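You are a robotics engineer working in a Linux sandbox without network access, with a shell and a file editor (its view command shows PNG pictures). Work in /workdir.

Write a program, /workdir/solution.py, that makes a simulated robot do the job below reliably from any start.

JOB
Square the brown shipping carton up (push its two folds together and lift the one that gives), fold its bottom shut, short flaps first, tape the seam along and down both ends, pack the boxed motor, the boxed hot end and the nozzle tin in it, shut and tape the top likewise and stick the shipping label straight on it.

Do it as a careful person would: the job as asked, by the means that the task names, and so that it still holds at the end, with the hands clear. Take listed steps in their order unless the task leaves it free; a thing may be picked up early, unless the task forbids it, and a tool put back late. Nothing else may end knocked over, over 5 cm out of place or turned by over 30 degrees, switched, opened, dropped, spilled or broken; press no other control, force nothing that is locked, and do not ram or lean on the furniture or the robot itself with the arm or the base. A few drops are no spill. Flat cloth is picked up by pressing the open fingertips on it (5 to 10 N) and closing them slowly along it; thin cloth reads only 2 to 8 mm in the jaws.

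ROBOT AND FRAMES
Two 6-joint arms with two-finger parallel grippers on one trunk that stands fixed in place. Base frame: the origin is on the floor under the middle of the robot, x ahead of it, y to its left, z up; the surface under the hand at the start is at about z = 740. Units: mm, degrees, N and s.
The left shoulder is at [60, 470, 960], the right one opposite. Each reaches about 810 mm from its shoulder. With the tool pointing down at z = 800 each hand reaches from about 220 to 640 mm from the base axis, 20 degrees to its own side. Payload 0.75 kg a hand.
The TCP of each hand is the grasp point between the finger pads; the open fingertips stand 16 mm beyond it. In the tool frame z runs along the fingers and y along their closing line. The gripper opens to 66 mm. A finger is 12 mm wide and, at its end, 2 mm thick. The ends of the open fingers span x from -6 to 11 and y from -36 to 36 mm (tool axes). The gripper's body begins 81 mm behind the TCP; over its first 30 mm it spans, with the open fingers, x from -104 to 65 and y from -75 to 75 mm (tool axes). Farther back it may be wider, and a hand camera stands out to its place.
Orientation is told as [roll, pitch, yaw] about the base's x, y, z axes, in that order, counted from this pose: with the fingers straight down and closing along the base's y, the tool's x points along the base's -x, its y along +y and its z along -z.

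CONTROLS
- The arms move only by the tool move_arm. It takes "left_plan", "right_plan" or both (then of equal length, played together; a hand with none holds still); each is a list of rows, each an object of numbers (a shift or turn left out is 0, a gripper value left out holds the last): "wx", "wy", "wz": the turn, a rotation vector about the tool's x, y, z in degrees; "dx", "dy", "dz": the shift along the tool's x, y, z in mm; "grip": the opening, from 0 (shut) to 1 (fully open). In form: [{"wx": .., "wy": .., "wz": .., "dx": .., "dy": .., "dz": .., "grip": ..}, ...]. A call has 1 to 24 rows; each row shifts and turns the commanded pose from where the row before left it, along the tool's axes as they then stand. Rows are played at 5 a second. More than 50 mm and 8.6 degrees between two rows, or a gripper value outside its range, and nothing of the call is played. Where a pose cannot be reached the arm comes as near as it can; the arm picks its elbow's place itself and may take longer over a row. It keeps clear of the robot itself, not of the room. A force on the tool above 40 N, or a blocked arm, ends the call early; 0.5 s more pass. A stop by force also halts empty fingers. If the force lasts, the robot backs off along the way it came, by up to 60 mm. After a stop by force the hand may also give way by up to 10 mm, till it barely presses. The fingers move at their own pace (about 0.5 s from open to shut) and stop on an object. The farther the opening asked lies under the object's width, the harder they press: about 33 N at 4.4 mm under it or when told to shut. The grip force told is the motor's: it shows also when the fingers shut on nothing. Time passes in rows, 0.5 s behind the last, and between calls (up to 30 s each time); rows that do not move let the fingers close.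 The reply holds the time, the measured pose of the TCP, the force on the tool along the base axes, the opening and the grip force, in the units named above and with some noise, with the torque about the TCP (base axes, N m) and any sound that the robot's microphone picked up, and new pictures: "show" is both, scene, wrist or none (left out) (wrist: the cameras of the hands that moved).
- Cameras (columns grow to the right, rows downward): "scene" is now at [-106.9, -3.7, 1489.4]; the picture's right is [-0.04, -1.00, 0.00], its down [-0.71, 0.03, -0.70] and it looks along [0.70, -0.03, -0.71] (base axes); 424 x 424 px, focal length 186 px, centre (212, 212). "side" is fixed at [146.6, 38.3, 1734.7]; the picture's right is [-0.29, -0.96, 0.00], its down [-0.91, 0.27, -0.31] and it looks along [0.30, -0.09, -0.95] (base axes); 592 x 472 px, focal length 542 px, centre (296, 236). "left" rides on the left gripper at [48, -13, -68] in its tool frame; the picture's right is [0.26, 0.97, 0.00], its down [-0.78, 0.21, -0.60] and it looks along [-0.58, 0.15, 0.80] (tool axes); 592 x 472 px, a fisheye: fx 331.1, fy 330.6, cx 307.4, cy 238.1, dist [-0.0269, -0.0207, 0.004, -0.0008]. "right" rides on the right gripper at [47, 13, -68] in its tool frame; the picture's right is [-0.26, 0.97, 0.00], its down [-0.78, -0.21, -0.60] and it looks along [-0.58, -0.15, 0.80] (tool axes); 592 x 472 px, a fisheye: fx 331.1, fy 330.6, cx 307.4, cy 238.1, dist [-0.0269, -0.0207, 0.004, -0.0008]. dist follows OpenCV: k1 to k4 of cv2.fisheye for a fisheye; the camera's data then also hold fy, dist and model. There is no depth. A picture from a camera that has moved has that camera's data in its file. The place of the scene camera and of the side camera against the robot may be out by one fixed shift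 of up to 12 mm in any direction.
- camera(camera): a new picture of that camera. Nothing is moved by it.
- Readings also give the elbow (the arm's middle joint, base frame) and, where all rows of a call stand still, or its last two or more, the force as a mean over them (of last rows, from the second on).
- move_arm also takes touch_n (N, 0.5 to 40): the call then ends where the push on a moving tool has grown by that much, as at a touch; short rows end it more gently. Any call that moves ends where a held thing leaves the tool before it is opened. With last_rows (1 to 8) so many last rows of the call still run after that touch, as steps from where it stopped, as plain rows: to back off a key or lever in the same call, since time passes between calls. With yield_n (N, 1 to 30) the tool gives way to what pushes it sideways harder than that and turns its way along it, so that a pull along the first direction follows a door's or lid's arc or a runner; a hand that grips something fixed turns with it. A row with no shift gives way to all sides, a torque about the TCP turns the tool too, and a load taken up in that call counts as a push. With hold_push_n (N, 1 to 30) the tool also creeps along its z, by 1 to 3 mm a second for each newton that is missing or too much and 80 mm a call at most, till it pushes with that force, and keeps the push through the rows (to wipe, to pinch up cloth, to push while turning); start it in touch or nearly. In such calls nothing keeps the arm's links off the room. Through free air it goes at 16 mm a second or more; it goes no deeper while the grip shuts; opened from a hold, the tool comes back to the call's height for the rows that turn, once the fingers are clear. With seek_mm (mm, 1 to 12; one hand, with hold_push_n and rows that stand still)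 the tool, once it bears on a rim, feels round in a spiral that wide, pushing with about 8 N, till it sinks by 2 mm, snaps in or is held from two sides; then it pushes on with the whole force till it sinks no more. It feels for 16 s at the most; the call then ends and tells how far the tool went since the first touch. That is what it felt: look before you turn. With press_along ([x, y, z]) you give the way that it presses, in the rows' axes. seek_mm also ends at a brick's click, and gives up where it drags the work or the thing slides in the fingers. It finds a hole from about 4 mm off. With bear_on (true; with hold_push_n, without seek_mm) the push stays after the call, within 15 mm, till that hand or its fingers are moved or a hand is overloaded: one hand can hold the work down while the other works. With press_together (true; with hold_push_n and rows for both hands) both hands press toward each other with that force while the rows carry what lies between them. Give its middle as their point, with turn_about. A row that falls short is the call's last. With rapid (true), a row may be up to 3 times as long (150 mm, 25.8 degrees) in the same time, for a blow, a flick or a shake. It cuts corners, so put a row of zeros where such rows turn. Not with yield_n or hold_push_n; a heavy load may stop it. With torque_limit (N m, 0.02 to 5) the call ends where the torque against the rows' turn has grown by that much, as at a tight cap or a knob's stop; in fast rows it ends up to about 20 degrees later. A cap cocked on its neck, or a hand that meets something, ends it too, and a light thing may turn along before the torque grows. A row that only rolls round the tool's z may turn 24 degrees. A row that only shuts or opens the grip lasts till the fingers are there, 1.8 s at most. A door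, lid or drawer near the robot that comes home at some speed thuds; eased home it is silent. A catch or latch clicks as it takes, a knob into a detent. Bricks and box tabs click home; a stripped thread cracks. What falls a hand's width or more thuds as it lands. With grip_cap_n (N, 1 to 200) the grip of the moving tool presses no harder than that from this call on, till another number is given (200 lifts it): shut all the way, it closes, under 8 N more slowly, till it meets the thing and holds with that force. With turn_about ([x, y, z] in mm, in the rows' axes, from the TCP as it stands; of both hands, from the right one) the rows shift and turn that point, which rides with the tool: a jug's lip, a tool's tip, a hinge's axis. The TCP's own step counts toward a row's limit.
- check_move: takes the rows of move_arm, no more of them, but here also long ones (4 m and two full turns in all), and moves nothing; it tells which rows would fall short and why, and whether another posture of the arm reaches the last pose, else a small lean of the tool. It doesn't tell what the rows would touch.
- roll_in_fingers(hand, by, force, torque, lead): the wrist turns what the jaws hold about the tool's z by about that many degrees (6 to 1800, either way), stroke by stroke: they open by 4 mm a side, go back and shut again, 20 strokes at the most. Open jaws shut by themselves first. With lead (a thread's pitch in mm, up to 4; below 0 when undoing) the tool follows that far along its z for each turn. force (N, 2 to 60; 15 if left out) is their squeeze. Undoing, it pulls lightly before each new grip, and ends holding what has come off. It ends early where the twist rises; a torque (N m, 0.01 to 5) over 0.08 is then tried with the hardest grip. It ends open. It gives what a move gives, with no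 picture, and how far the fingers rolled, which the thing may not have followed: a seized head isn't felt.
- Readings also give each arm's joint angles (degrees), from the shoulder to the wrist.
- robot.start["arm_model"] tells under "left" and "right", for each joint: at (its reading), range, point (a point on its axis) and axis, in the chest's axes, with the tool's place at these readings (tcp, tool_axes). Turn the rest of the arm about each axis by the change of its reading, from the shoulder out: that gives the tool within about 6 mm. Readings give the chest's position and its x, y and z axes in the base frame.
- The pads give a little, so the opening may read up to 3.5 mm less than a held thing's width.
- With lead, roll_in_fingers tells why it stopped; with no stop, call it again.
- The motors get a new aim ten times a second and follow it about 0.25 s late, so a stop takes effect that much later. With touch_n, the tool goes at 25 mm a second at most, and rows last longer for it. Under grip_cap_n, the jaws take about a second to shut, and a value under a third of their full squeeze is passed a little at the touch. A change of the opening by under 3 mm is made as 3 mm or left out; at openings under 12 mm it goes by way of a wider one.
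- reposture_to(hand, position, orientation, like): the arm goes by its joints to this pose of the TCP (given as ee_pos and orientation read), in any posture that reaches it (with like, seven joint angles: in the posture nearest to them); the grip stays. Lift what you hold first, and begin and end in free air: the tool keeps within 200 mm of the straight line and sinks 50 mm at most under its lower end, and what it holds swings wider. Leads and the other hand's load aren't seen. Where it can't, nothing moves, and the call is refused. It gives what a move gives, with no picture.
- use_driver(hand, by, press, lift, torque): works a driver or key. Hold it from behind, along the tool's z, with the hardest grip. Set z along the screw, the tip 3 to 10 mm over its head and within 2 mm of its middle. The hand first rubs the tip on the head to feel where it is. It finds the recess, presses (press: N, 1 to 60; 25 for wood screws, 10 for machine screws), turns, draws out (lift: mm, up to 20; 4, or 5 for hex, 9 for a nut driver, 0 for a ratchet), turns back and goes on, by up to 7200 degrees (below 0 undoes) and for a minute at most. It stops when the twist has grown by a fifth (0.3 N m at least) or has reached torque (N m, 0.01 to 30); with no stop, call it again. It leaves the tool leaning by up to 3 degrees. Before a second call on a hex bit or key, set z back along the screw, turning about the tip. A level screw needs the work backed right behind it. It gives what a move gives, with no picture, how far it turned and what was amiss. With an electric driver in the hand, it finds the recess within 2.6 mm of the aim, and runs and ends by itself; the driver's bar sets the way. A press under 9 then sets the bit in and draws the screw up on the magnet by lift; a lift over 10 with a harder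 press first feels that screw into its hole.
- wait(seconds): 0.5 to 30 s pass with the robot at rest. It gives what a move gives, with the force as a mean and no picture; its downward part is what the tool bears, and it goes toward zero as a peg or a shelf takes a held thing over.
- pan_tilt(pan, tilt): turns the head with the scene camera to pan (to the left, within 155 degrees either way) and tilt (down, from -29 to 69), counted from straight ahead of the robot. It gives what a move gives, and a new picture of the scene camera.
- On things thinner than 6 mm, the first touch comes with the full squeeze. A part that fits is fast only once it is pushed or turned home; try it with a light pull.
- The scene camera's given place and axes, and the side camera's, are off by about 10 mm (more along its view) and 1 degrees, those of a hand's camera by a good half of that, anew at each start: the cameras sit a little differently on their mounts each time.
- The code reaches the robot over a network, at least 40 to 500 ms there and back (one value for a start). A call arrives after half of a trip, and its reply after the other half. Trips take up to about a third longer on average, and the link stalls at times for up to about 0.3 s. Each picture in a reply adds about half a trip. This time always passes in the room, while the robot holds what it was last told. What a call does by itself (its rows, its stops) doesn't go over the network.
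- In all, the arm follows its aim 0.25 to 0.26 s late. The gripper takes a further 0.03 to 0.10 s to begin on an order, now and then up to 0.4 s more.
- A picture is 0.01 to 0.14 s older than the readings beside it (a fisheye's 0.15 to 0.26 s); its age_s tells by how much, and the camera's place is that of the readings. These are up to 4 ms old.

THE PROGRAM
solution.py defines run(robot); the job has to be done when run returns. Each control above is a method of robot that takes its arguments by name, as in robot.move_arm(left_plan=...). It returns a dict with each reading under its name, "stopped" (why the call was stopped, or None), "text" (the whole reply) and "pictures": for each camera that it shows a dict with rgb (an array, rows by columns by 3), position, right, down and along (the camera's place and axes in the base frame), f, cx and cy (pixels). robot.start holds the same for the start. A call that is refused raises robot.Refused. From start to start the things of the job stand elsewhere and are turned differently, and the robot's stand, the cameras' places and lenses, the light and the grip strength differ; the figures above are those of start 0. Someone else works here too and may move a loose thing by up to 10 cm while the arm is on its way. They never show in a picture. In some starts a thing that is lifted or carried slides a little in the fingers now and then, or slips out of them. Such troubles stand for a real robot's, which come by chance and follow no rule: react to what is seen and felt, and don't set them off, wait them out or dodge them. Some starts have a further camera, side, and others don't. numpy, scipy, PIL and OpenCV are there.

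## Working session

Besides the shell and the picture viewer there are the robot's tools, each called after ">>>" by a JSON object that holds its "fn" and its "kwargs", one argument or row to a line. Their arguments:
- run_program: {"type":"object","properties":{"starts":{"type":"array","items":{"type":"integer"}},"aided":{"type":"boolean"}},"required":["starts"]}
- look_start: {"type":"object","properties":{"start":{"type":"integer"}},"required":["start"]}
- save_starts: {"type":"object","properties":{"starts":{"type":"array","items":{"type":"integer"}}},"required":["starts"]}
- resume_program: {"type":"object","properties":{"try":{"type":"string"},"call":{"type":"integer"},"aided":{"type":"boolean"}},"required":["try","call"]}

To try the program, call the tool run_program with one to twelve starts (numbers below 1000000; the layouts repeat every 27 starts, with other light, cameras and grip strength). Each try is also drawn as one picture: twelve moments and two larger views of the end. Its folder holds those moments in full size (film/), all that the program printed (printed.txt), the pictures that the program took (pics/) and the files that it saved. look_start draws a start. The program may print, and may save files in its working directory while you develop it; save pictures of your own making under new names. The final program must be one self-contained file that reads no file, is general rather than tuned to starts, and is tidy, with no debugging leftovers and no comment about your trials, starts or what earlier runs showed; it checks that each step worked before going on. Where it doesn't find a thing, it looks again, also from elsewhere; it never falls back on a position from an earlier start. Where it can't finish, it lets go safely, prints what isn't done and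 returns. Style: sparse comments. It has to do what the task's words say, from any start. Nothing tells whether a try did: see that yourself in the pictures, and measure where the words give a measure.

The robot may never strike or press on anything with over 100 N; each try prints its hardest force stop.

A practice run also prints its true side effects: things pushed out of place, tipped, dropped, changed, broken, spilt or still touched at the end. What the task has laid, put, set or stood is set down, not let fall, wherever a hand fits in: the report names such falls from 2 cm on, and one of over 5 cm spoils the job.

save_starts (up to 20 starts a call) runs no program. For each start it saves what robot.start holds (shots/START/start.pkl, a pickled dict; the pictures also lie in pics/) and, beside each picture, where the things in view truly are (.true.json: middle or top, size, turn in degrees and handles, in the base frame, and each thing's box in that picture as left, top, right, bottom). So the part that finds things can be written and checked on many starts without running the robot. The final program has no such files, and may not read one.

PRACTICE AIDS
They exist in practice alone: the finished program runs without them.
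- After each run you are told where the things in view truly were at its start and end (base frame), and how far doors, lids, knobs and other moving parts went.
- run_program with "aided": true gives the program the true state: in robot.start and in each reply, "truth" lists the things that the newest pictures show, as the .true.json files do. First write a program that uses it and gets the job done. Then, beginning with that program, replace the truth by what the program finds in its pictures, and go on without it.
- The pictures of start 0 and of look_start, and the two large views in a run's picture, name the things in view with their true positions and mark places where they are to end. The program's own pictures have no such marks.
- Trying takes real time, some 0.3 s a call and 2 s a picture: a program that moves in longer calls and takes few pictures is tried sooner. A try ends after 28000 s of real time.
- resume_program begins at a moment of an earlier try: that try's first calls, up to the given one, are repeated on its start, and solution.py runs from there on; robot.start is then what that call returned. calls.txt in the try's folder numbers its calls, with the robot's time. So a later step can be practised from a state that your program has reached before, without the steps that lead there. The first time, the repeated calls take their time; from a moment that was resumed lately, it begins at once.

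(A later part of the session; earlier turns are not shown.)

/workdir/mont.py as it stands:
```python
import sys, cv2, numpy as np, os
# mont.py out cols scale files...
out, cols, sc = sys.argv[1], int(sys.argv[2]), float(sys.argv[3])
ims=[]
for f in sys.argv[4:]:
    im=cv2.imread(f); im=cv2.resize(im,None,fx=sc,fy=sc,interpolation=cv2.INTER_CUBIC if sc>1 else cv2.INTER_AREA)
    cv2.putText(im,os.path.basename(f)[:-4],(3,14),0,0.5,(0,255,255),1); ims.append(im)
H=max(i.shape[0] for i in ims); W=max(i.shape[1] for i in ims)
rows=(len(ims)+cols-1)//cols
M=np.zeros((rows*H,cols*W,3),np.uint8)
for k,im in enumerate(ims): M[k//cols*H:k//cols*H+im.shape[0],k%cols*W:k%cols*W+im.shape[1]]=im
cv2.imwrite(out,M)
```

>>> {"fn": "run_program", "kwargs": {
  "starts": [0,1,2],
  "aided": true
}}

```text
start 0: the program ran to its end; ended at 188 s after 175 calls; force stops 0; side effects: none; picture: runs/014_start0/film.png
truly, at the start (base frame, mm): brown shipping carton middle [442.0, 99.0, 742.0], turned -83.0 degrees; boxed motor middle [524.0, 314.0, 775.0], turned -95.0 degrees; brown shipping carton inside top [398.0, 94.0, 818.0], turned -83.0 degrees; boxed hot end middle [433.0, 330.0, 769.0], turned -104.0 degrees; nozzle tin middle [344.0, 342.0, 766.0], turned -100.0 degrees; shipping label middle [396.0, -428.0, 829.0], turned -93.0 degrees; brown shipping carton back bottom flap middle [373.0, -61.0, 751.0], turned to 0.0 degrees (shut 90.0, open 0.0); brown shipping carton back wall middle [461.0, -50.0, 751.0], turned to 178.0 degrees (shut 90.0, open 0.0); brown shipping carton front bottom flap middle [354.0, 88.0, 742.0], turned to 0.0 degrees (shut 90.0, open 0.0); brown shipping carton left bottom flap middle [354.0, 123.0, 748.0],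 turned to 0.0 degrees (shut 90.0, open 0.0); brown shipping carton back top flap middle [550.0, -38.0, 751.0], turned to 0.0 degrees (shut 90.0, open 0.0); red tape gun middle [466.0, -283.0, 783.0], turned -1.0 degrees; order board middle [435.0, 330.0, 747.0], turned -100.0 degrees; brown shipping carton left wall middle [438.0, 134.0, 748.0], turned to 2.0 degrees (shut 90.0, open 0.0); brown shipping carton front top flap middle [531.0, 110.0, 742.0], turned to 0.0 degrees (shut 90.0, open 0.0); brown shipping carton left top flap middle [522.0, 145.0, 748.0], turned to 0.0 degrees (shut 90.0, open 0.0)
truly, at the end (base frame, mm): boxed motor middle [524.0, 314.0, 775.0], turned -95.0 degrees; brown shipping carton inside top [398.0, 94.0, 818.0], turned -83.0 degrees; boxed hot end middle [433.0, 330.0, 769.0], turned -104.0 degrees; nozzle tin middle [344.0, 342.0, 766.0], turned -100.0 degrees; shipping label middle [396.0, -428.0, 829.0], turned -93.0 degrees; label feeder middle [422.0, -429.0, 791.0], turned -93.0 degrees; grey work t-shirt middle [522.0, 633.0, 784.0], its own corners (two of the hem, then the upper outer ends) [[428.0, 625.0, 743.0], [532.0, 651.0, 742.0], [441.0, 504.0, 752.0], [453.0, 692.0, 741.0]], the middle of its top edge [632.0, 601.0, 745.0], 12% lying open; order board middle [435.0, 330.0, 747.0], turned -100.0 degrees; packing tool board middle [464.0, -364.0, 747.0], turned -93.0 degrees
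truly, parts that move: brown shipping carton back bottom flap turns from 90 (shut) to 0 (open) degrees: 0 at the start, 0 to 0 on the way, 0 at the end; brown shipping carton back wall turns from 90 (shut) to 0 (open) degrees: 178 at the start, 178 to 178 on the way, 178 at the end; brown shipping carton front bottom flap turns from 90 (shut) to 0 (open) degrees: 0 at the start, 0 to 0 on the way, 0 at the end; brown shipping carton left bottom flap turns from 90 (shut) to 0 (open) degrees: 0 at the start, 0 to 0 on the way, 0 at the end; brown shipping carton back top flap turns from 90 (shut) to 0 (open) degrees: 0 at the start, 0 to 0 on the way, 0 at the end; brown shipping carton left wall turns from 90 (shut) to 0 (open) degrees: 2 at the start, 2 to 2 on the way, 2 at the end; brown shipping carton front top flap turns from 90 (shut) to 0 (open) degrees: 0 at the start, 0 to 0 on the way, 0 at the end; brown shipping carton left top flap turns from 90 (shut) to 0 (open) degrees: 0 at the start, 0 to 0 on the way, 0 at the end

start 1: the program ran to its end; ended at 195 s after 174 calls; force stops 0; side effects: none; picture: runs/014_start1/film.png
truly, at the start (base frame, mm): boxed motor middle [514.0, 315.0, 775.0], turned -84.0 degrees; brown shipping carton inside top [369.0, 76.0, 818.0], turned -96.0 degrees; boxed hot end middle [422.0, 313.0, 769.0], turned -93.0 degrees; nozzle tin middle [332.0, 306.0, 766.0], turned -89.0 degrees; shipping label middle [439.0, -452.0, 829.0], turned -79.0 degrees; brown shipping carton back bottom flap middle [309.0, -68.0, 751.0], turned to 0.0 degrees (shut 90.0, open 0.0); brown shipping carton back wall middle [398.0, -78.0, 751.0], turned to 178.0 degrees (shut 90.0, open 0.0); brown shipping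 carton front bottom flap middle [325.0, 81.0, 742.0], turned to 0.0 degrees (shut 90.0, open 0.0); brown shipping carton back top flap middle [486.0, -87.0, 751.0], turned to 0.0 degrees (shut 90.0, open 0.0); brown shipping carton left bottom flap middle [332.0, 115.0, 748.0], turned to 0.0 degrees (shut 90.0, open 0.0); brown shipping carton left wall middle [417.0, 106.0, 748.0], turned to 2.0 degrees (shut 90.0, open 0.0); brown shipping carton front top flap middle [502.0, 62.0, 742.0], turned to 0.0 degrees (shut 90.0, open 0.0); brown shipping carton left top flap middle [501.0, 98.0, 748.0], turned to 0.0 degrees (shut 90.0, open 0.0); red tape gun middle [471.0, -294.0, 783.0], turned 13.0 degrees; order board middle [424.0, 313.0, 747.0], turned -89.0 degrees; packing tool board middle [490.0, -373.0, 747.0], turned -79.0 degrees
truly, at the end (base frame, mm): brown shipping carton middle [413.0, 72.0, 742.0], turned -96.0 degrees; boxed motor middle [514.0, 315.0, 775.0], turned -84.0 degrees; brown shipping carton inside top [369.0, 76.0, 818.0], turned -96.0 degrees; boxed hot end middle [422.0, 313.0, 769.0], turned -93.0 degrees; nozzle tin middle [332.0, 306.0, 766.0], turned -89.0 degrees; shipping label middle [439.0, -452.0, 829.0], turned -79.0 degrees; label feeder middle [465.0, -447.0, 791.0], turned -79.0 degrees; grey work t-shirt middle [522.0, 633.0, 784.0], its own corners (two of the hem, then the upper outer ends) [[428.0, 625.0, 743.0], [532.0, 651.0, 742.0], [441.0, 504.0, 752.0], [453.0, 692.0, 741.0]], the middle of its top edge [632.0, 601.0, 745.0], 12% lying open; order board middle [424.0, 313.0, 747.0], turned -89.0 degrees; packing tool board middle [490.0, -373.0, 747.0], turned -79.0 degrees
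truly, parts that move: brown shipping carton back bottom flap turns from 90 (shut) to 0 (open) degrees: 0 at the start, 0 to 0 on the way, 0 at the end; brown shipping carton back wall turns from 90 (shut) to 0 (open) degrees: 178 at the start, 178 to 178 on the way, 178 at the end; brown shipping carton front bottom flap turns from 90 (shut) to 0 (open) degrees: 0 at the start, 0 to 0 on the way, 0 at the end; brown shipping carton back top flap turns from 90 (shut) to 0 (open) degrees: 0 at the start, 0 to 0 on the way, 0 at the end; brown shipping carton left bottom flap turns from 90 (shut) to 0 (open) degrees: 0 at the start, 0 to 0 on the way, 0 at the end; brown shipping carton left wall turns from 90 (shut) to 0 (open) degrees: 2 at the start, 2 to 2 on the way, 2 at the end; brown shipping carton front top flap turns from 90 (shut) to 0 (open) degrees: 0 at the start, 0 to 0 on the way, 0 at the end; brown shipping carton left top flap turns from 90 (shut) to 0 (open) degrees: 0 at the start, 0 to 0 on the way, 0 at the end

start 2: the program ran to its end; ended at 261 s after 175 calls; force stops 0; side effects: none; picture: runs/014_start2/film.png
truly, at the start (base frame, mm): brown shipping carton middle [457.0, 70.0, 742.0], turned -94.0 degrees; boxed motor middle [539.0, 323.0, 775.0], turned -107.0 degrees; brown shipping carton inside top [412.0, 74.0, 818.0], turned -94.0 degrees; boxed hot end middle [454.0, 357.0, 769.0], turned -116.0 degrees; nozzle tin middle [369.0, 387.0, 766.0], turned -112.0 degrees; shipping label middle [385.0, -443.0, 829.0], turned -91.0 degrees; brown shipping carton back bottom flap middle [356.0, -73.0, 751.0], turned to 0.0 degrees (shut 90.0, open 0.0); brown shipping carton back wall middle [445.0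, -79.0, 751.0], turned to 178.0 degrees (shut 90.0, open 0.0); brown shipping carton front bottom flap middle [368.0, 77.0, 742.0], turned to 0.0 degrees (shut 90.0, open 0.0); brown shipping carton left bottom flap middle [375.0, 112.0, 748.0], turned to 0.0 degrees (shut 90.0, open 0.0); brown shipping carton back top flap middle [534.0, -86.0, 751.0], turned to 0.0 degrees (shut 90.0, open 0.0); brown shipping carton left wall middle [459.0, 105.0, 748.0], turned to 2.0 degrees (shut 90.0, open 0.0); red tape gun middle [450.0, -295.0, 783.0], turned 1.0 degrees; brown shipping carton front top flap middle [545.0, 63.0, 742.0], turned to 0.0 degrees (shut 90.0, open 0.0); brown shipping carton left top flap middle [544.0, 99.0, 748.0], turned to 0.0 degrees (shut 90.0, open 0.0); order board middle [456.0, 356.0, 747.0], turned -112.0 degrees
truly, at the end (base frame, mm): boxed motor middle [539.0, 323.0, 775.0], turned -107.0 degrees; brown shipping carton inside top [412.0, 74.0, 818.0], turned -94.0 degrees; boxed hot end middle [454.0, 357.0, 769.0], turned -116.0 degrees; nozzle tin middle [369.0, 387.0, 766.0], turned -112.0 degrees; shipping label middle [385.0, -443.0, 829.0], turned -91.0 degrees; label feeder middle [411.0, -444.0, 791.0], turned -91.0 degrees; packing tool board middle [451.0, -376.0, 747.0], turned -91.0 degrees; grey work t-shirt middle [522.0, 632.0, 784.0], its own corners (two of the hem, then the upper outer ends) [[428.0, 624.0, 743.0], [532.0, 651.0, 742.0], [441.0, 504.0, 752.0], [453.0, 692.0, 741.0]], the middle of its top edge [632.0, 600.0, 745.0], 12% lying open; order board middle [456.0, 356.0, 747.0], turned -112.0 degrees; red tape gun middle [450.0, -295.0, 783.0], turned 1.0 degrees
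truly, parts that move: brown shipping carton back bottom flap turns from 90 (shut) to 0 (open) degrees: 0 at the start, 0 to 0 on the way, 0 at the end; brown shipping carton back wall turns from 90 (shut) to 0 (open) degrees: 178 at the start, 178 to 178 on the way, 178 at the end; brown shipping carton front bottom flap turns from 90 (shut) to 0 (open) degrees: 0 at the start, 0 to 0 on the way, 0 at the end; brown shipping carton left bottom flap turns from 90 (shut) to 0 (open) degrees: 0 at the start, 0 to 0 on the way, 0 at the end; brown shipping carton back top flap turns from 90 (shut) to 0 (open) degrees: 0 at the start, 0 to 0 on the way, 0 at the end; brown shipping carton left wall turns from 90 (shut) to 0 (open) degrees: 2 at the start, 2 to 2 on the way, 2 at the end; brown shipping carton front top flap turns from 90 (shut) to 0 (open) degrees: 0 at the start, 0 to 0 on the way, 0 at the end; brown shipping carton left top flap turns from 90 (shut) to 0 (open) degrees: 0 at the start, 0 to 0 on the way, 0 at the end
```

```bash
cd /workdir; ls runs; python3 mont.py v/a.jpg 6 0.5 $(ls runs/014_start0/pics/*.png | grep -v 000_ | awk 'NR%3==0' | head -18)
```

```text
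003_start4
004_start0
005_start0
006_start0
007_start0
008_start0
009_start0
010_start0
011_start0
012_start0
013_start0
014_start0
014_start1
014_start2
```

View /workdir/v/a.jpg

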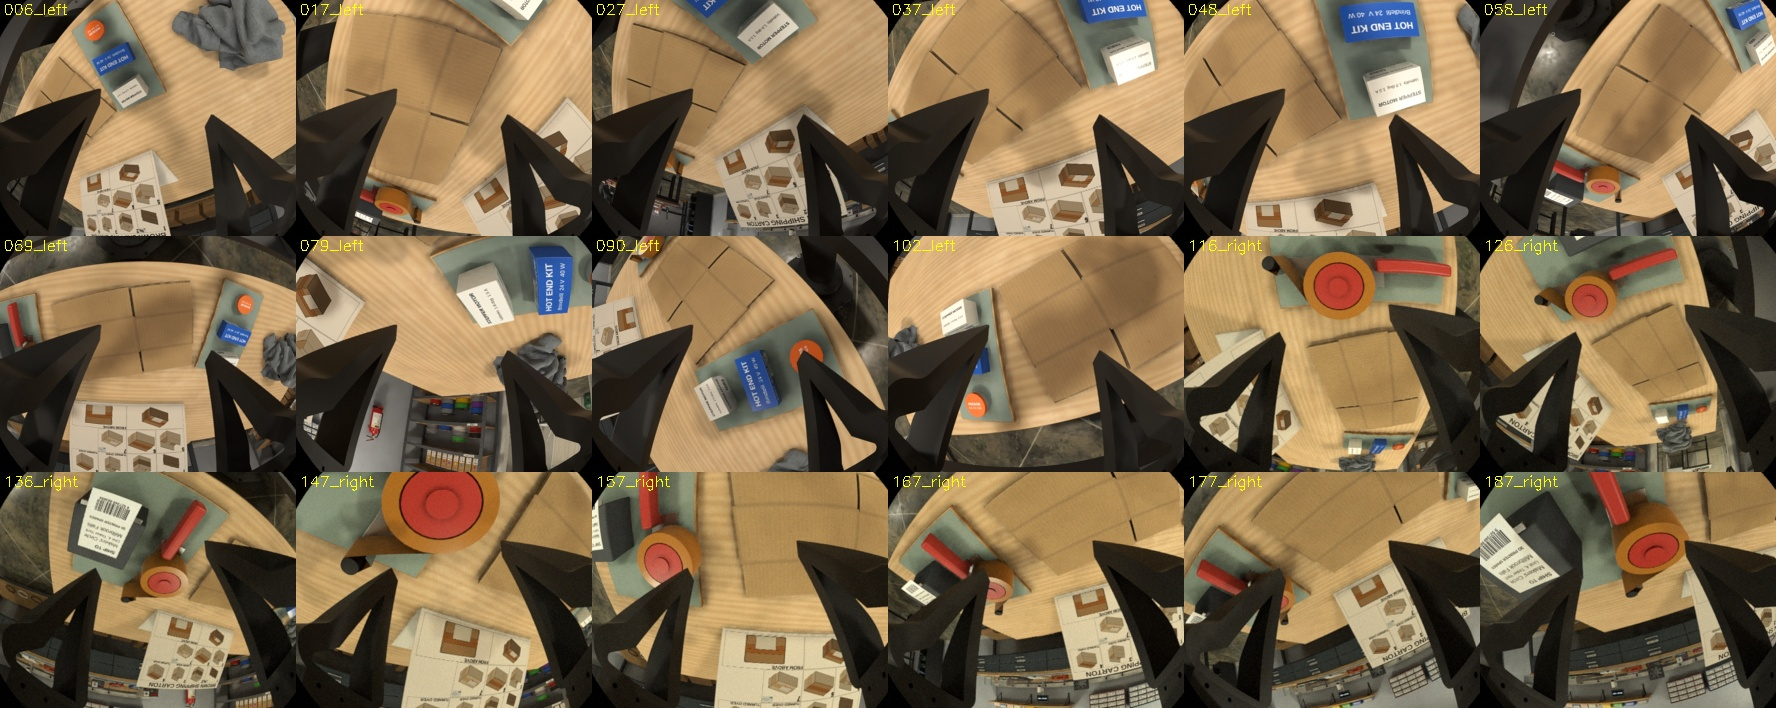

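```bash
cd /workdir && ls && ls runs && cat src/kin.py src/cam.py src/bot1.py
```

```text
dev.py
last.sh
mont.py
pics
runs
shots
solution.py
src
start0
t1.py
t2.py
t3.py
t4.py
t5.py
v
003_start4
004_start0
005_start0
006_start0
007_start0
008_start0
009_start0
010_start0
011_start0
012_start0
013_start0
014_start0
014_start1
014_start2
import time

import cv2
import numpy as np
from scipy.optimize import least_squares
from scipy.spatial.transform import Rotation as Rot

X, Y, Z = np.eye(3)
R0 = np.diag([-1.0, 1.0, -1.0])
HANDS = ('left', 'right')
SIDE = {'left': 1.0, 'right': -1.0}


def A(*v):
    return np.array(v, float)


def norm(v):
    return float(np.linalg.norm(v))


def unit(v):
    return np.asarray(v, float) / norm(v)


def sin(a):
    return np.sin(np.radians(a))


def cos(a):
    return np.cos(np.radians(a))


def atan2(y, x):
    return np.degrees(np.arctan2(y, x))


def wrap(a, period=360.0):
    return (a + period / 2) % period - period / 2


def rot(axis, deg):
    return Rot.from_rotvec(unit(axis) * np.radians(deg)).as_matrix()


def rotvec(R):
    return np.degrees(Rot.from_matrix(R).as_rotvec())


def turned(w):
    return Rot.from_rotvec(np.radians(w)).as_matrix()


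def frame(z, x):
    z = unit(z)
    x = unit(x - z * (x @ z))
    return np.column_stack([x, np.cross(z, x), z])


def heading(deg):
    return A(cos(deg), sin(deg), 0)


def aim(azimuth, tilt, roll=0.0):
    """Tool axes: fingers leaning by tilt from straight down toward azimuth, camera underneath at roll 0."""
    return rot(Z, azimuth) @ rot(Y, -tilt) @ R0 @ rot(Z, roll)


def joints_for(hand, p, R, flip=False):
    """The six joint angles for a tool pose, or None out of reach."""
    s = SIDE[hand]
    w = p - 199.7 * R[:, 2] - A(60, 470 * s, 960)
    d = norm(w)
    if not 60 < d < 605:
        return None
    az = atan2(w[1], w[0])
    q2 = atan2(norm(w[:2]), w[2]) - np.degrees(np.arccos((305.85 ** 2 + d * d - 9e4) / (611.7 * d))) - 11.23
    q3 = 191.23 - np.degrees(np.arccos((305.85 ** 2 + 9e4 - d * d) / (600 * 305.85)))
    M = (rot(Z, az) @ rot(Y, q2 + q3)).T @ R
    k = -1.0 if flip else 1.0
    q5 = k * np.degrees(np.arccos(np.clip(M[2, 2], -1, 1)))
    q4 = atan2(k * M[1, 2], k * M[0, 2])
    q6 = atan2(k * M[2, 1], -k * M[2, 0])
    return A(-s * az, q2, q3, -s * q4, q5, -s * q6)


def chain(hand, q):
    """Points and axes of the six joints, then the tool's place and axes."""
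    s = SIDE[hand]
    R = rot(Z, -s * q[0])
    shoulder, across = A(60, 470 * s, 960), R[:, 1]
    R = R @ rot(Y, q[1])
    elbow = shoulder + R @ A(59.55, 0, 300)
    R = R @ rot(Y, q[2])
    fore = R[:, 2]
    wrist = elbow + 300 * fore
    R = R @ rot(Z, -s * q[3])
    pitch = R[:, 1]
    R = R @ rot(Y, q[4]) @ rot(Z, -s * q[5])
    points = np.array([shoulder, shoulder, elbow, wrist, wrist, wrist])
    axes = np.array([-s * Z, across, across, -s * fore, pitch, -s * R[:, 2]])
    return points, axes, wrist + 199.7 * R[:, 2], R


class View:
    """A picture with its lens and its place."""

    def __init__(self, pic, position=None, axes=None):
        self.pic = pic
        self.rgb = np.asarray(pic['rgb'])
        self.p = np.array(pic['position'], float) if position is None else position
        self.R = frame(pic['along'], np.array(pic['right'], float)) if axes is None else axes
        self.f = A(pic['f'], pic.get('fy', pic['f']))
        self.c = A(pic['cx'], pic['cy']) - 0.5
        self.dist = pic.get('dist')

    def bend(self, t):
        k, s = self.dist, t * t
        return t * (1 + s * (k[0] + s * (k[1] + s * (k[2] + s * k[3]))))

    def lens(self, q):
        if self.dist is None:
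            return q[..., :2] / np.maximum(q[..., 2:], 1e-3) * self.f + self.c
        r = np.hypot(q[..., 0], q[..., 1]) + 1e-9
        return q[..., :2] * (self.bend(np.minimum(np.arctan2(r, q[..., 2]), 1.5)) / r)[..., None] * self.f + self.c

    def unlens(self, px):
        n = (np.asarray(px, float) - self.c) / self.f
        r = np.hypot(n[..., 0], n[..., 1]) + 1e-9
        t = np.arctan(r)
        if self.dist is not None:
            for _ in range(15):
                t = t + r - self.bend(t)
        return np.concatenate([n * (np.sin(t) / r)[..., None], np.cos(t)[..., None]], -1)

    def project(self, P):
        return self.lens((np.asarray(P, float) - self.p) @ self.R)

    def on_level(self, px, z):
        d = self.unlens(px) @ self.R.T
        return self.p + d * (z - self.p[2]) / d[..., 2:]

    def sample(self, P, image=None):
        px = self.project(P).astype(np.float32)
        return cv2.remap(self.rgb if image is None else image, px[..., 0], px[..., 1], cv2.INTER_LINEAR)


class Bot:
    def __init__(s, robot):
        s.r = robot
        s.last = robot.start
        s.cmd = {h: s.pose(h) for h in HANDS}
        s.n = 0

    def pose(s, h):
        return A(*s.last[h + '_ee_pos']), Rot.from_euler('xyz', s.last[h + '_orientation'], degrees=True).as_matrix() @ R0

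    def force(s, h):
        return A(*s.last[h + '_contact_force'])

    def play(s, steps, step=30.0, turn=8.0, **kw):
        """steps: list of {hand: (p, R[, grip])}; straight segments."""
        hands = [h for h in HANDS if any(h in t for t in steps)]
        cur = {h: s.cmd[h] for h in hands}
        rows = {h: [] for h in hands}
        ends = []
        for t in steps:
            goal = {h: (np.asarray(t[h][0], float), t[h][1]) if h in t else cur[h] for h in hands}
            w = {h: rotvec(cur[h][1].T @ goal[h][1]) for h in hands}
            n = int(np.ceil(max([t.get('n', 1)] + [max(norm(goal[h][0] - cur[h][0]) / t.get('step', step), norm(w[h]) / turn) for h in hands])))
            for i in range(n):
                e = {}
                for h in hands:
                    d = (goal[h][0] - cur[h][0]) / n
                    Rc = cur[h][1] @ turned(w[h] * i / n)
                    row = dict(zip(('dx', 'dy', 'dz', 'wx', 'wy', 'wz'), map(float, [*(Rc.T @ d), *(w[h] / n)])))
                    if h in t and len(t[h]) > 2:
                        row['grip'] = float(t[h][2])
                    rows[h].append(row)
                    e[h] = (cur[h][0] + d * (i + 1), Rc @ turned(w[h] / n))
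                ends.append(e)
            cur = goal
        show = kw.pop('show', None)
        for i in range(0, len(ends), 24):
            k = dict(kw)
            if show and i + 24 >= len(ends): k['show'] = show
            s.last = s.r.move_arm(**{h + '_plan': rows[h][i:i + 24] for h in hands}, **k)
            s.n += 1
            s.cmd.update(ends[min(i + 23, len(ends) - 1)])
            if s.last['stopped']:
                print('STOP', s.last['stopped'], s.last['text'].split('\n')[-1])
                s.report(hands)
                for h in hands: s.cmd[h] = s.pose(h)
                return False
        s.report(hands)
        return True

    def go(s, left=None, right=None, **kw):
        return s.play([{h: t for h, t in (('left', left), ('right', right)) if t is not None}], **kw)

    def q(s, h):
        q = s.last[h + '_joint angles']
        return A(*q[:2], *q[3:])

    def swing(s, left=None, right=None, **kw):
        T = {h: t for h, t in (('left', left), ('right', right)) if t is not None}
        q0 = {h: joints_for(h, *s.cmd[h], s.q(h)[4] < 0) for h in T}
        q1 = {h: joints_for(h, *T[h][:2], s.q(h)[4] < 0) for h in T}
        n = int(max(np.abs(q1[h] - q0[h]).max() for h in T) / 12) + 1
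        return s.play([{h: (*chain(h, q0[h] + (q1[h] - q0[h]) * i / n)[2:], *T[h][2:]) for h in T} for i in range(1, n + 1)], **kw)

    def grip(s, h, g, **kw):
        return s.play([{h: (*s.cmd[h], g)}], **kw)

    def settle(s, left=None, right=None, tol=1.5, n=3):
        T = {h: t for h, t in (('left', left), ('right', right)) if t is not None}
        for i in range(n):
            e = {h: t[0] - s.pose(h)[0] for h, t in T.items()}
            if max(norm(v) for v in e.values()) < tol: break
            s.go(**{h: (s.cmd[h][0] + 0.9 * e[h], s.cmd[h][1]) for h in T})

    def cam(s, c):
        s.n += 1
        r = s.r.camera(camera=c)
        if 'truth' in r: s.last['truth'] = r['truth']
        return r['pictures'][c]

    def report(s, hands):
        f = lambda v, d=0: '[' + ' '.join(f'{x:.{d}f}' for x in v) + ']'
        for h in hands:
            p, R = s.pose(h)
            q = s.last[h + '_joint angles']
            print(f"#{s.n} {s.last['clock']} {h[0]} at{f(p)} e{f(p - s.cmd[h][0])}{f(rotvec(R @ s.cmd[h][1].T))} F{f(s.force(h))} q{f(q[:2] + q[3:])} w{s.last[h + '_gripper_width']}")


def truth(b):
    return {t['name'].replace('brown shipping carton', 'c').replace(' flap', ''): t for t in b.last.get('truth', [])}


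tip = lambda p,R,*g: (p-16*R[:,2], R, *g)
def show_truth(b, names=()):
    T = truth(b)
    o = ' '.join(f"{''.join(w[0] for w in n.split()[1:])}={t['now']:.0f}" for n, t in sorted(T.items()) if 'now' in t and abs(t['now'])>1.5 and n not in ('c back wall',))
    for n in ('c', *names):
        if n in T: o += f" | {n} {T[n].get('centre', T[n].get('top'))} y{T[n].get('yaw')} t{T[n].get('tilt')}"
    print('   T', o)
```

```bash
cd /workdir && cat src/exp.py dev.py mont.py last.sh; cat shots/0/pics/*scene.true.json | head -200
```

```text
import pickle
PARK={'left':(A(250,520,1080),aim(0,10)),'right':(A(250,-520,1080),aim(0,10))}
def poses(h,n,rng):
    s=SIDE[h]; out=[]
    while len(out)<n:
        R=aim(rng.uniform(-110,50)*s,rng.uniform(-15,45),rng.choice([rng.uniform(-40,40),rng.uniform(-150,150)]))
        look=R@unit(A(-0.45,0.15*s,0.88))
        if look[2]>-0.5: continue
        t=A(rng.uniform(400,650),s*rng.uniform(-100,380),760)
        p=t-look*rng.uniform(230,450)-R@A(48,-13*s,-68)
        q=joints_for(h,p,R)
        if q is None or p[2]<890 or not(-5<q[0]<75 and -35<q[1]<58 and 42<q[2]<140 and abs(q[3])<120 and 20<q[4]<112 and abs(q[5])<150): continue
        if (p+R@A(-104,0,-81))[0]>660 or p[0]>640: continue
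        out.append((p,R,q))
    seq=[out.pop()]
    while out:
        i=np.argmin([np.abs(o[2]-seq[-1][2]).max() for o in out]); seq.append(out.pop(i))
    return seq
def run(robot):
    b = Bot(robot); b.report=lambda h:None
    rng=np.random.default_rng(int(robot.start['left_ee_pos'][0]*10))
    D=[]
    b.swing(**PARK,step=45)
    for c in ('side','scene'): D.append((c,b.cam(c),dict(b.last)))
    for h in HANDS:
        for p,R,q in poses(h,28,rng):
            b.swing(**{h:(p,R)},step=45)
            b.last=robot.wait(seconds=0.6)
            pic=b.cam(h)
            D.append((h,pic,dict(b.last,cmd=b.cmd[h])))
        b.swing(**{h:PARK[h]},step=45)
    pickle.dump(D,open('data.pkl','wb'))
import json, glob, pickle, os, sys
exec(open('/workdir/src/kin.py').read()); exec(open('/workdir/src/cam.py').read())
np.set_printoptions(precision=1,suppress=True,linewidth=160)
def loadpic(f):
    d=json.load(open(f[:-4]+'.json')); d['rgb']=cv2.imread(f)[...,::-1].copy(); return d
def top(v,x0,x1,y0,y1,z,s=1.0,grid=50):
    xs=np.arange(x1,x0,-1/s); ys=np.arange(y1,y0,-1/s)
    P=np.stack([*np.meshgrid(xs,ys,indexing='ij'),np.full((len(xs),len(ys)),z)],-1)
    im=v.sample(P)[...,::-1].copy()
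    if grid:
        for x in range(int(np.ceil(x0/grid))*grid,int(x1),grid):
            cv2.putText(im,str(x),(0,int((x1-x)*s)),0,.4,(255,255,0),1)
            for y in range(int(np.ceil(y0/grid))*grid,int(y1),grid):
                cv2.drawMarker(im,(int((y1-y)*s),int((x1-x)*s)),(255,255,0),0,5,1)
                cv2.putText(im,str(y),(int((y1-y)*s),10),0,.4,(255,255,0),1)
    return im
def true_of(i):
    T={}
    for f in glob.glob(f'/workdir/shots/{i}/pics/*.true.json'):
        for t in json.load(open(f))['things']: T[t['name'].replace('brown shipping carton', 'c').replace(' flap', '')]=t
    return T
import sys, cv2, numpy as np, os
# mont.py out cols scale files...
out, cols, sc = sys.argv[1], int(sys.argv[2]), float(sys.argv[3])
ims=[]
for f in sys.argv[4:]:
    im=cv2.imread(f); im=cv2.resize(im,None,fx=sc,fy=sc,interpolation=cv2.INTER_CUBIC if sc>1 else cv2.INTER_AREA)
    cv2.putText(im,os.path.basename(f)[:-4],(3,14),0,0.5,(0,255,255),1); ims.append(im)
H=max(i.shape[0] for i in ims); W=max(i.shape[1] for i in ims)
rows=(len(ims)+cols-1)//cols
M=np.zeros((rows*H,cols*W,3),np.uint8)
for k,im in enumerate(ims): M[k//cols*H:k//cols*H+im.shape[0],k%cols*W:k%cols*W+im.shape[1]]=im
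cv2.imwrite(out,M)
D=$(ls -d /workdir/runs/* | tail -1); echo $D; sed 's/\.0\b//g' $D/printed.txt | grep -v '^ *$' | cut -c1-${W:-150} | tail -${N:-70}; python3 /workdir/mont.py /workdir/v/a.jpg ${C:-3} ${S:-1} $(ls $D/pics/*.png | grep -v 000_ | tail -${P:-9})
{"time_s": 0.0, "things": [{"name": "brown shipping carton", "centre": [442.0, 99.0, 742.0], "size": [220.0, 101.0, 4.0], "yaw": -83.0, "tilt": 0, "foot_top_z": [740.0, 743.0]}, {"name": "boxed motor", "centre": [524.0, 314.0, 775.0], "size": [72.0, 50.0, 42.0], "yaw": -95.0, "tilt": 0, "foot_top_z": [754.0, 796.0], "box": [138, 213, 157, 226]}, {"name": "brown shipping carton inside", "top": [398.0, 94.0, 818.0], "size": [208.0, 138.0], "yaw": -83.0}, {"name": "boxed hot end", "centre": [433.0, 330.0, 769.0], "size": [96.0, 48.0, 30.0], "yaw": -104.0, "tilt": 0, "foot_top_z": [754.0, 784.0], "box": [128, 227, 153, 242]}, {"name": "nozzle tin", "centre": [344.0, 342.0, 766.0], "size": [53.0, 53.0, 24.0], "yaw": -100.0, "tilt": 0, "foot_top_z": [754.0, 778.0], "box": [127, 245, 140, 258]}, {"name": "shipping label", "centre": [396.0, -428.0, 829.0], "size": [76.0, 114.0, 0.0], "yaw": -93.0, "tilt": 0, "foot_top_z": [828.0, 830.0], "box": [293, 220, 318, 240]}, {"name": "brown shipping carton back bottom flap", "centre": [373.0, -61.0, 751.0], "handles": [[348.0, -100.0, 751.0]], "moves": "turns", "axis": [0.13, -0.99, 0.0], "pivot": [411.0, -56.0, 751.0], "now": 0.0, "shut_open": [90.0, 0.0], "box": [199, 236, 248, 256]}, {"name": "brown shipping carton back wall", "centre": [461.0, -50.0, 751.0], "moves": "turns", "axis": [-0.99, -0.13, 0.0], "pivot": [475.0, -159.0, 749.0], "now": 178.0, "shut_open": [90.0, 0.0], "box": [196, 220, 244, 242]}, {"name": "brown shipping carton front bottom flap", "centre": [354.0, 88.0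, 742.0], "handles": [[320.0, 120.0, 742.0]], "moves": "turns", "axis": [-0.13, 0.99, 0.0], "pivot": [392.0, 93.0, 742.0], "now": 0.0, "shut_open": [90.0, 0.0], "box": [168, 243, 215, 262]}, {"name": "brown shipping carton left bottom flap", "centre": [354.0, 123.0, 748.0], "handles": [[327.0, 96.0, 749.0]], "moves": "turns", "axis": [0.13, -0.99, 0.03], "pivot": [392.0, 128.0, 748.0], "now": 0.0, "shut_open": [90.0, 0.0], "box": [167, 241, 200, 260]}, {"name": "brown shipping carton back top flap", "centre": [550.0, -38.0, 751.0], "handles": [[579.0, -34.0, 751.0]], "moves": "turns", "axis": [-0.13, 0.99, 0.0], "pivot": [512.0, -43.0, 751.0], "now": 0.0, "shut_open": [90.0, 0.0], "box": [196, 210, 238, 225]}, {"name": "red tape gun", "centre": [466.0, -283.0, 783.0], "size": [307.0, 125.0, 58.0], "yaw": -1.0, "tilt": 0, "foot_top_z": [754.0, 812.0], "handles": [[372.0, -298.0, 783.0]], "box": [252, 200, 281, 254]}, {"name": "order board", "centre": [435.0, 330.0, 747.0], "size": [150.0, 280.0, 14.0], "yaw": -100.0, "tilt": 0, "foot_top_z": [740.0, 754.0], "box": [113, 214, 166, 266]}, {"name": "brown shipping carton left wall", "centre": [438.0, 134.0, 748.0], "moves": "turns", "axis": [-0.99, -0.13, 0.0], "pivot": [448.0, 60.0, 749.0], "now": 2.0, "shut_open": [90.0, 0.0], "box": [167, 226, 199, 246]}, {"name": "brown shipping carton front top flap", "centre": [531.0, 110.0, 742.0], "handles": [[560.0, 114.0, 742.0]], "moves": "turns", "axis": [0.13, -0.99, 0.0], "pivot": [493.0, 106.0, 742.0], "now": 0.0, "shut_open": [90.0, 0.0]}, {"name": "brown shipping carton left top flap", "centre": [522.0, 145.0, 748.0], "handles": [[552.0, 149.0, 748.0]], "moves": "turns", "axis": [-0.13, 0.99, -0.03], "pivot": [484.0, 140.0, 748.0], "now": 0.0, "shut_open": [90.0, 0.0], "box":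 [168, 215, 196, 230]}]}
```

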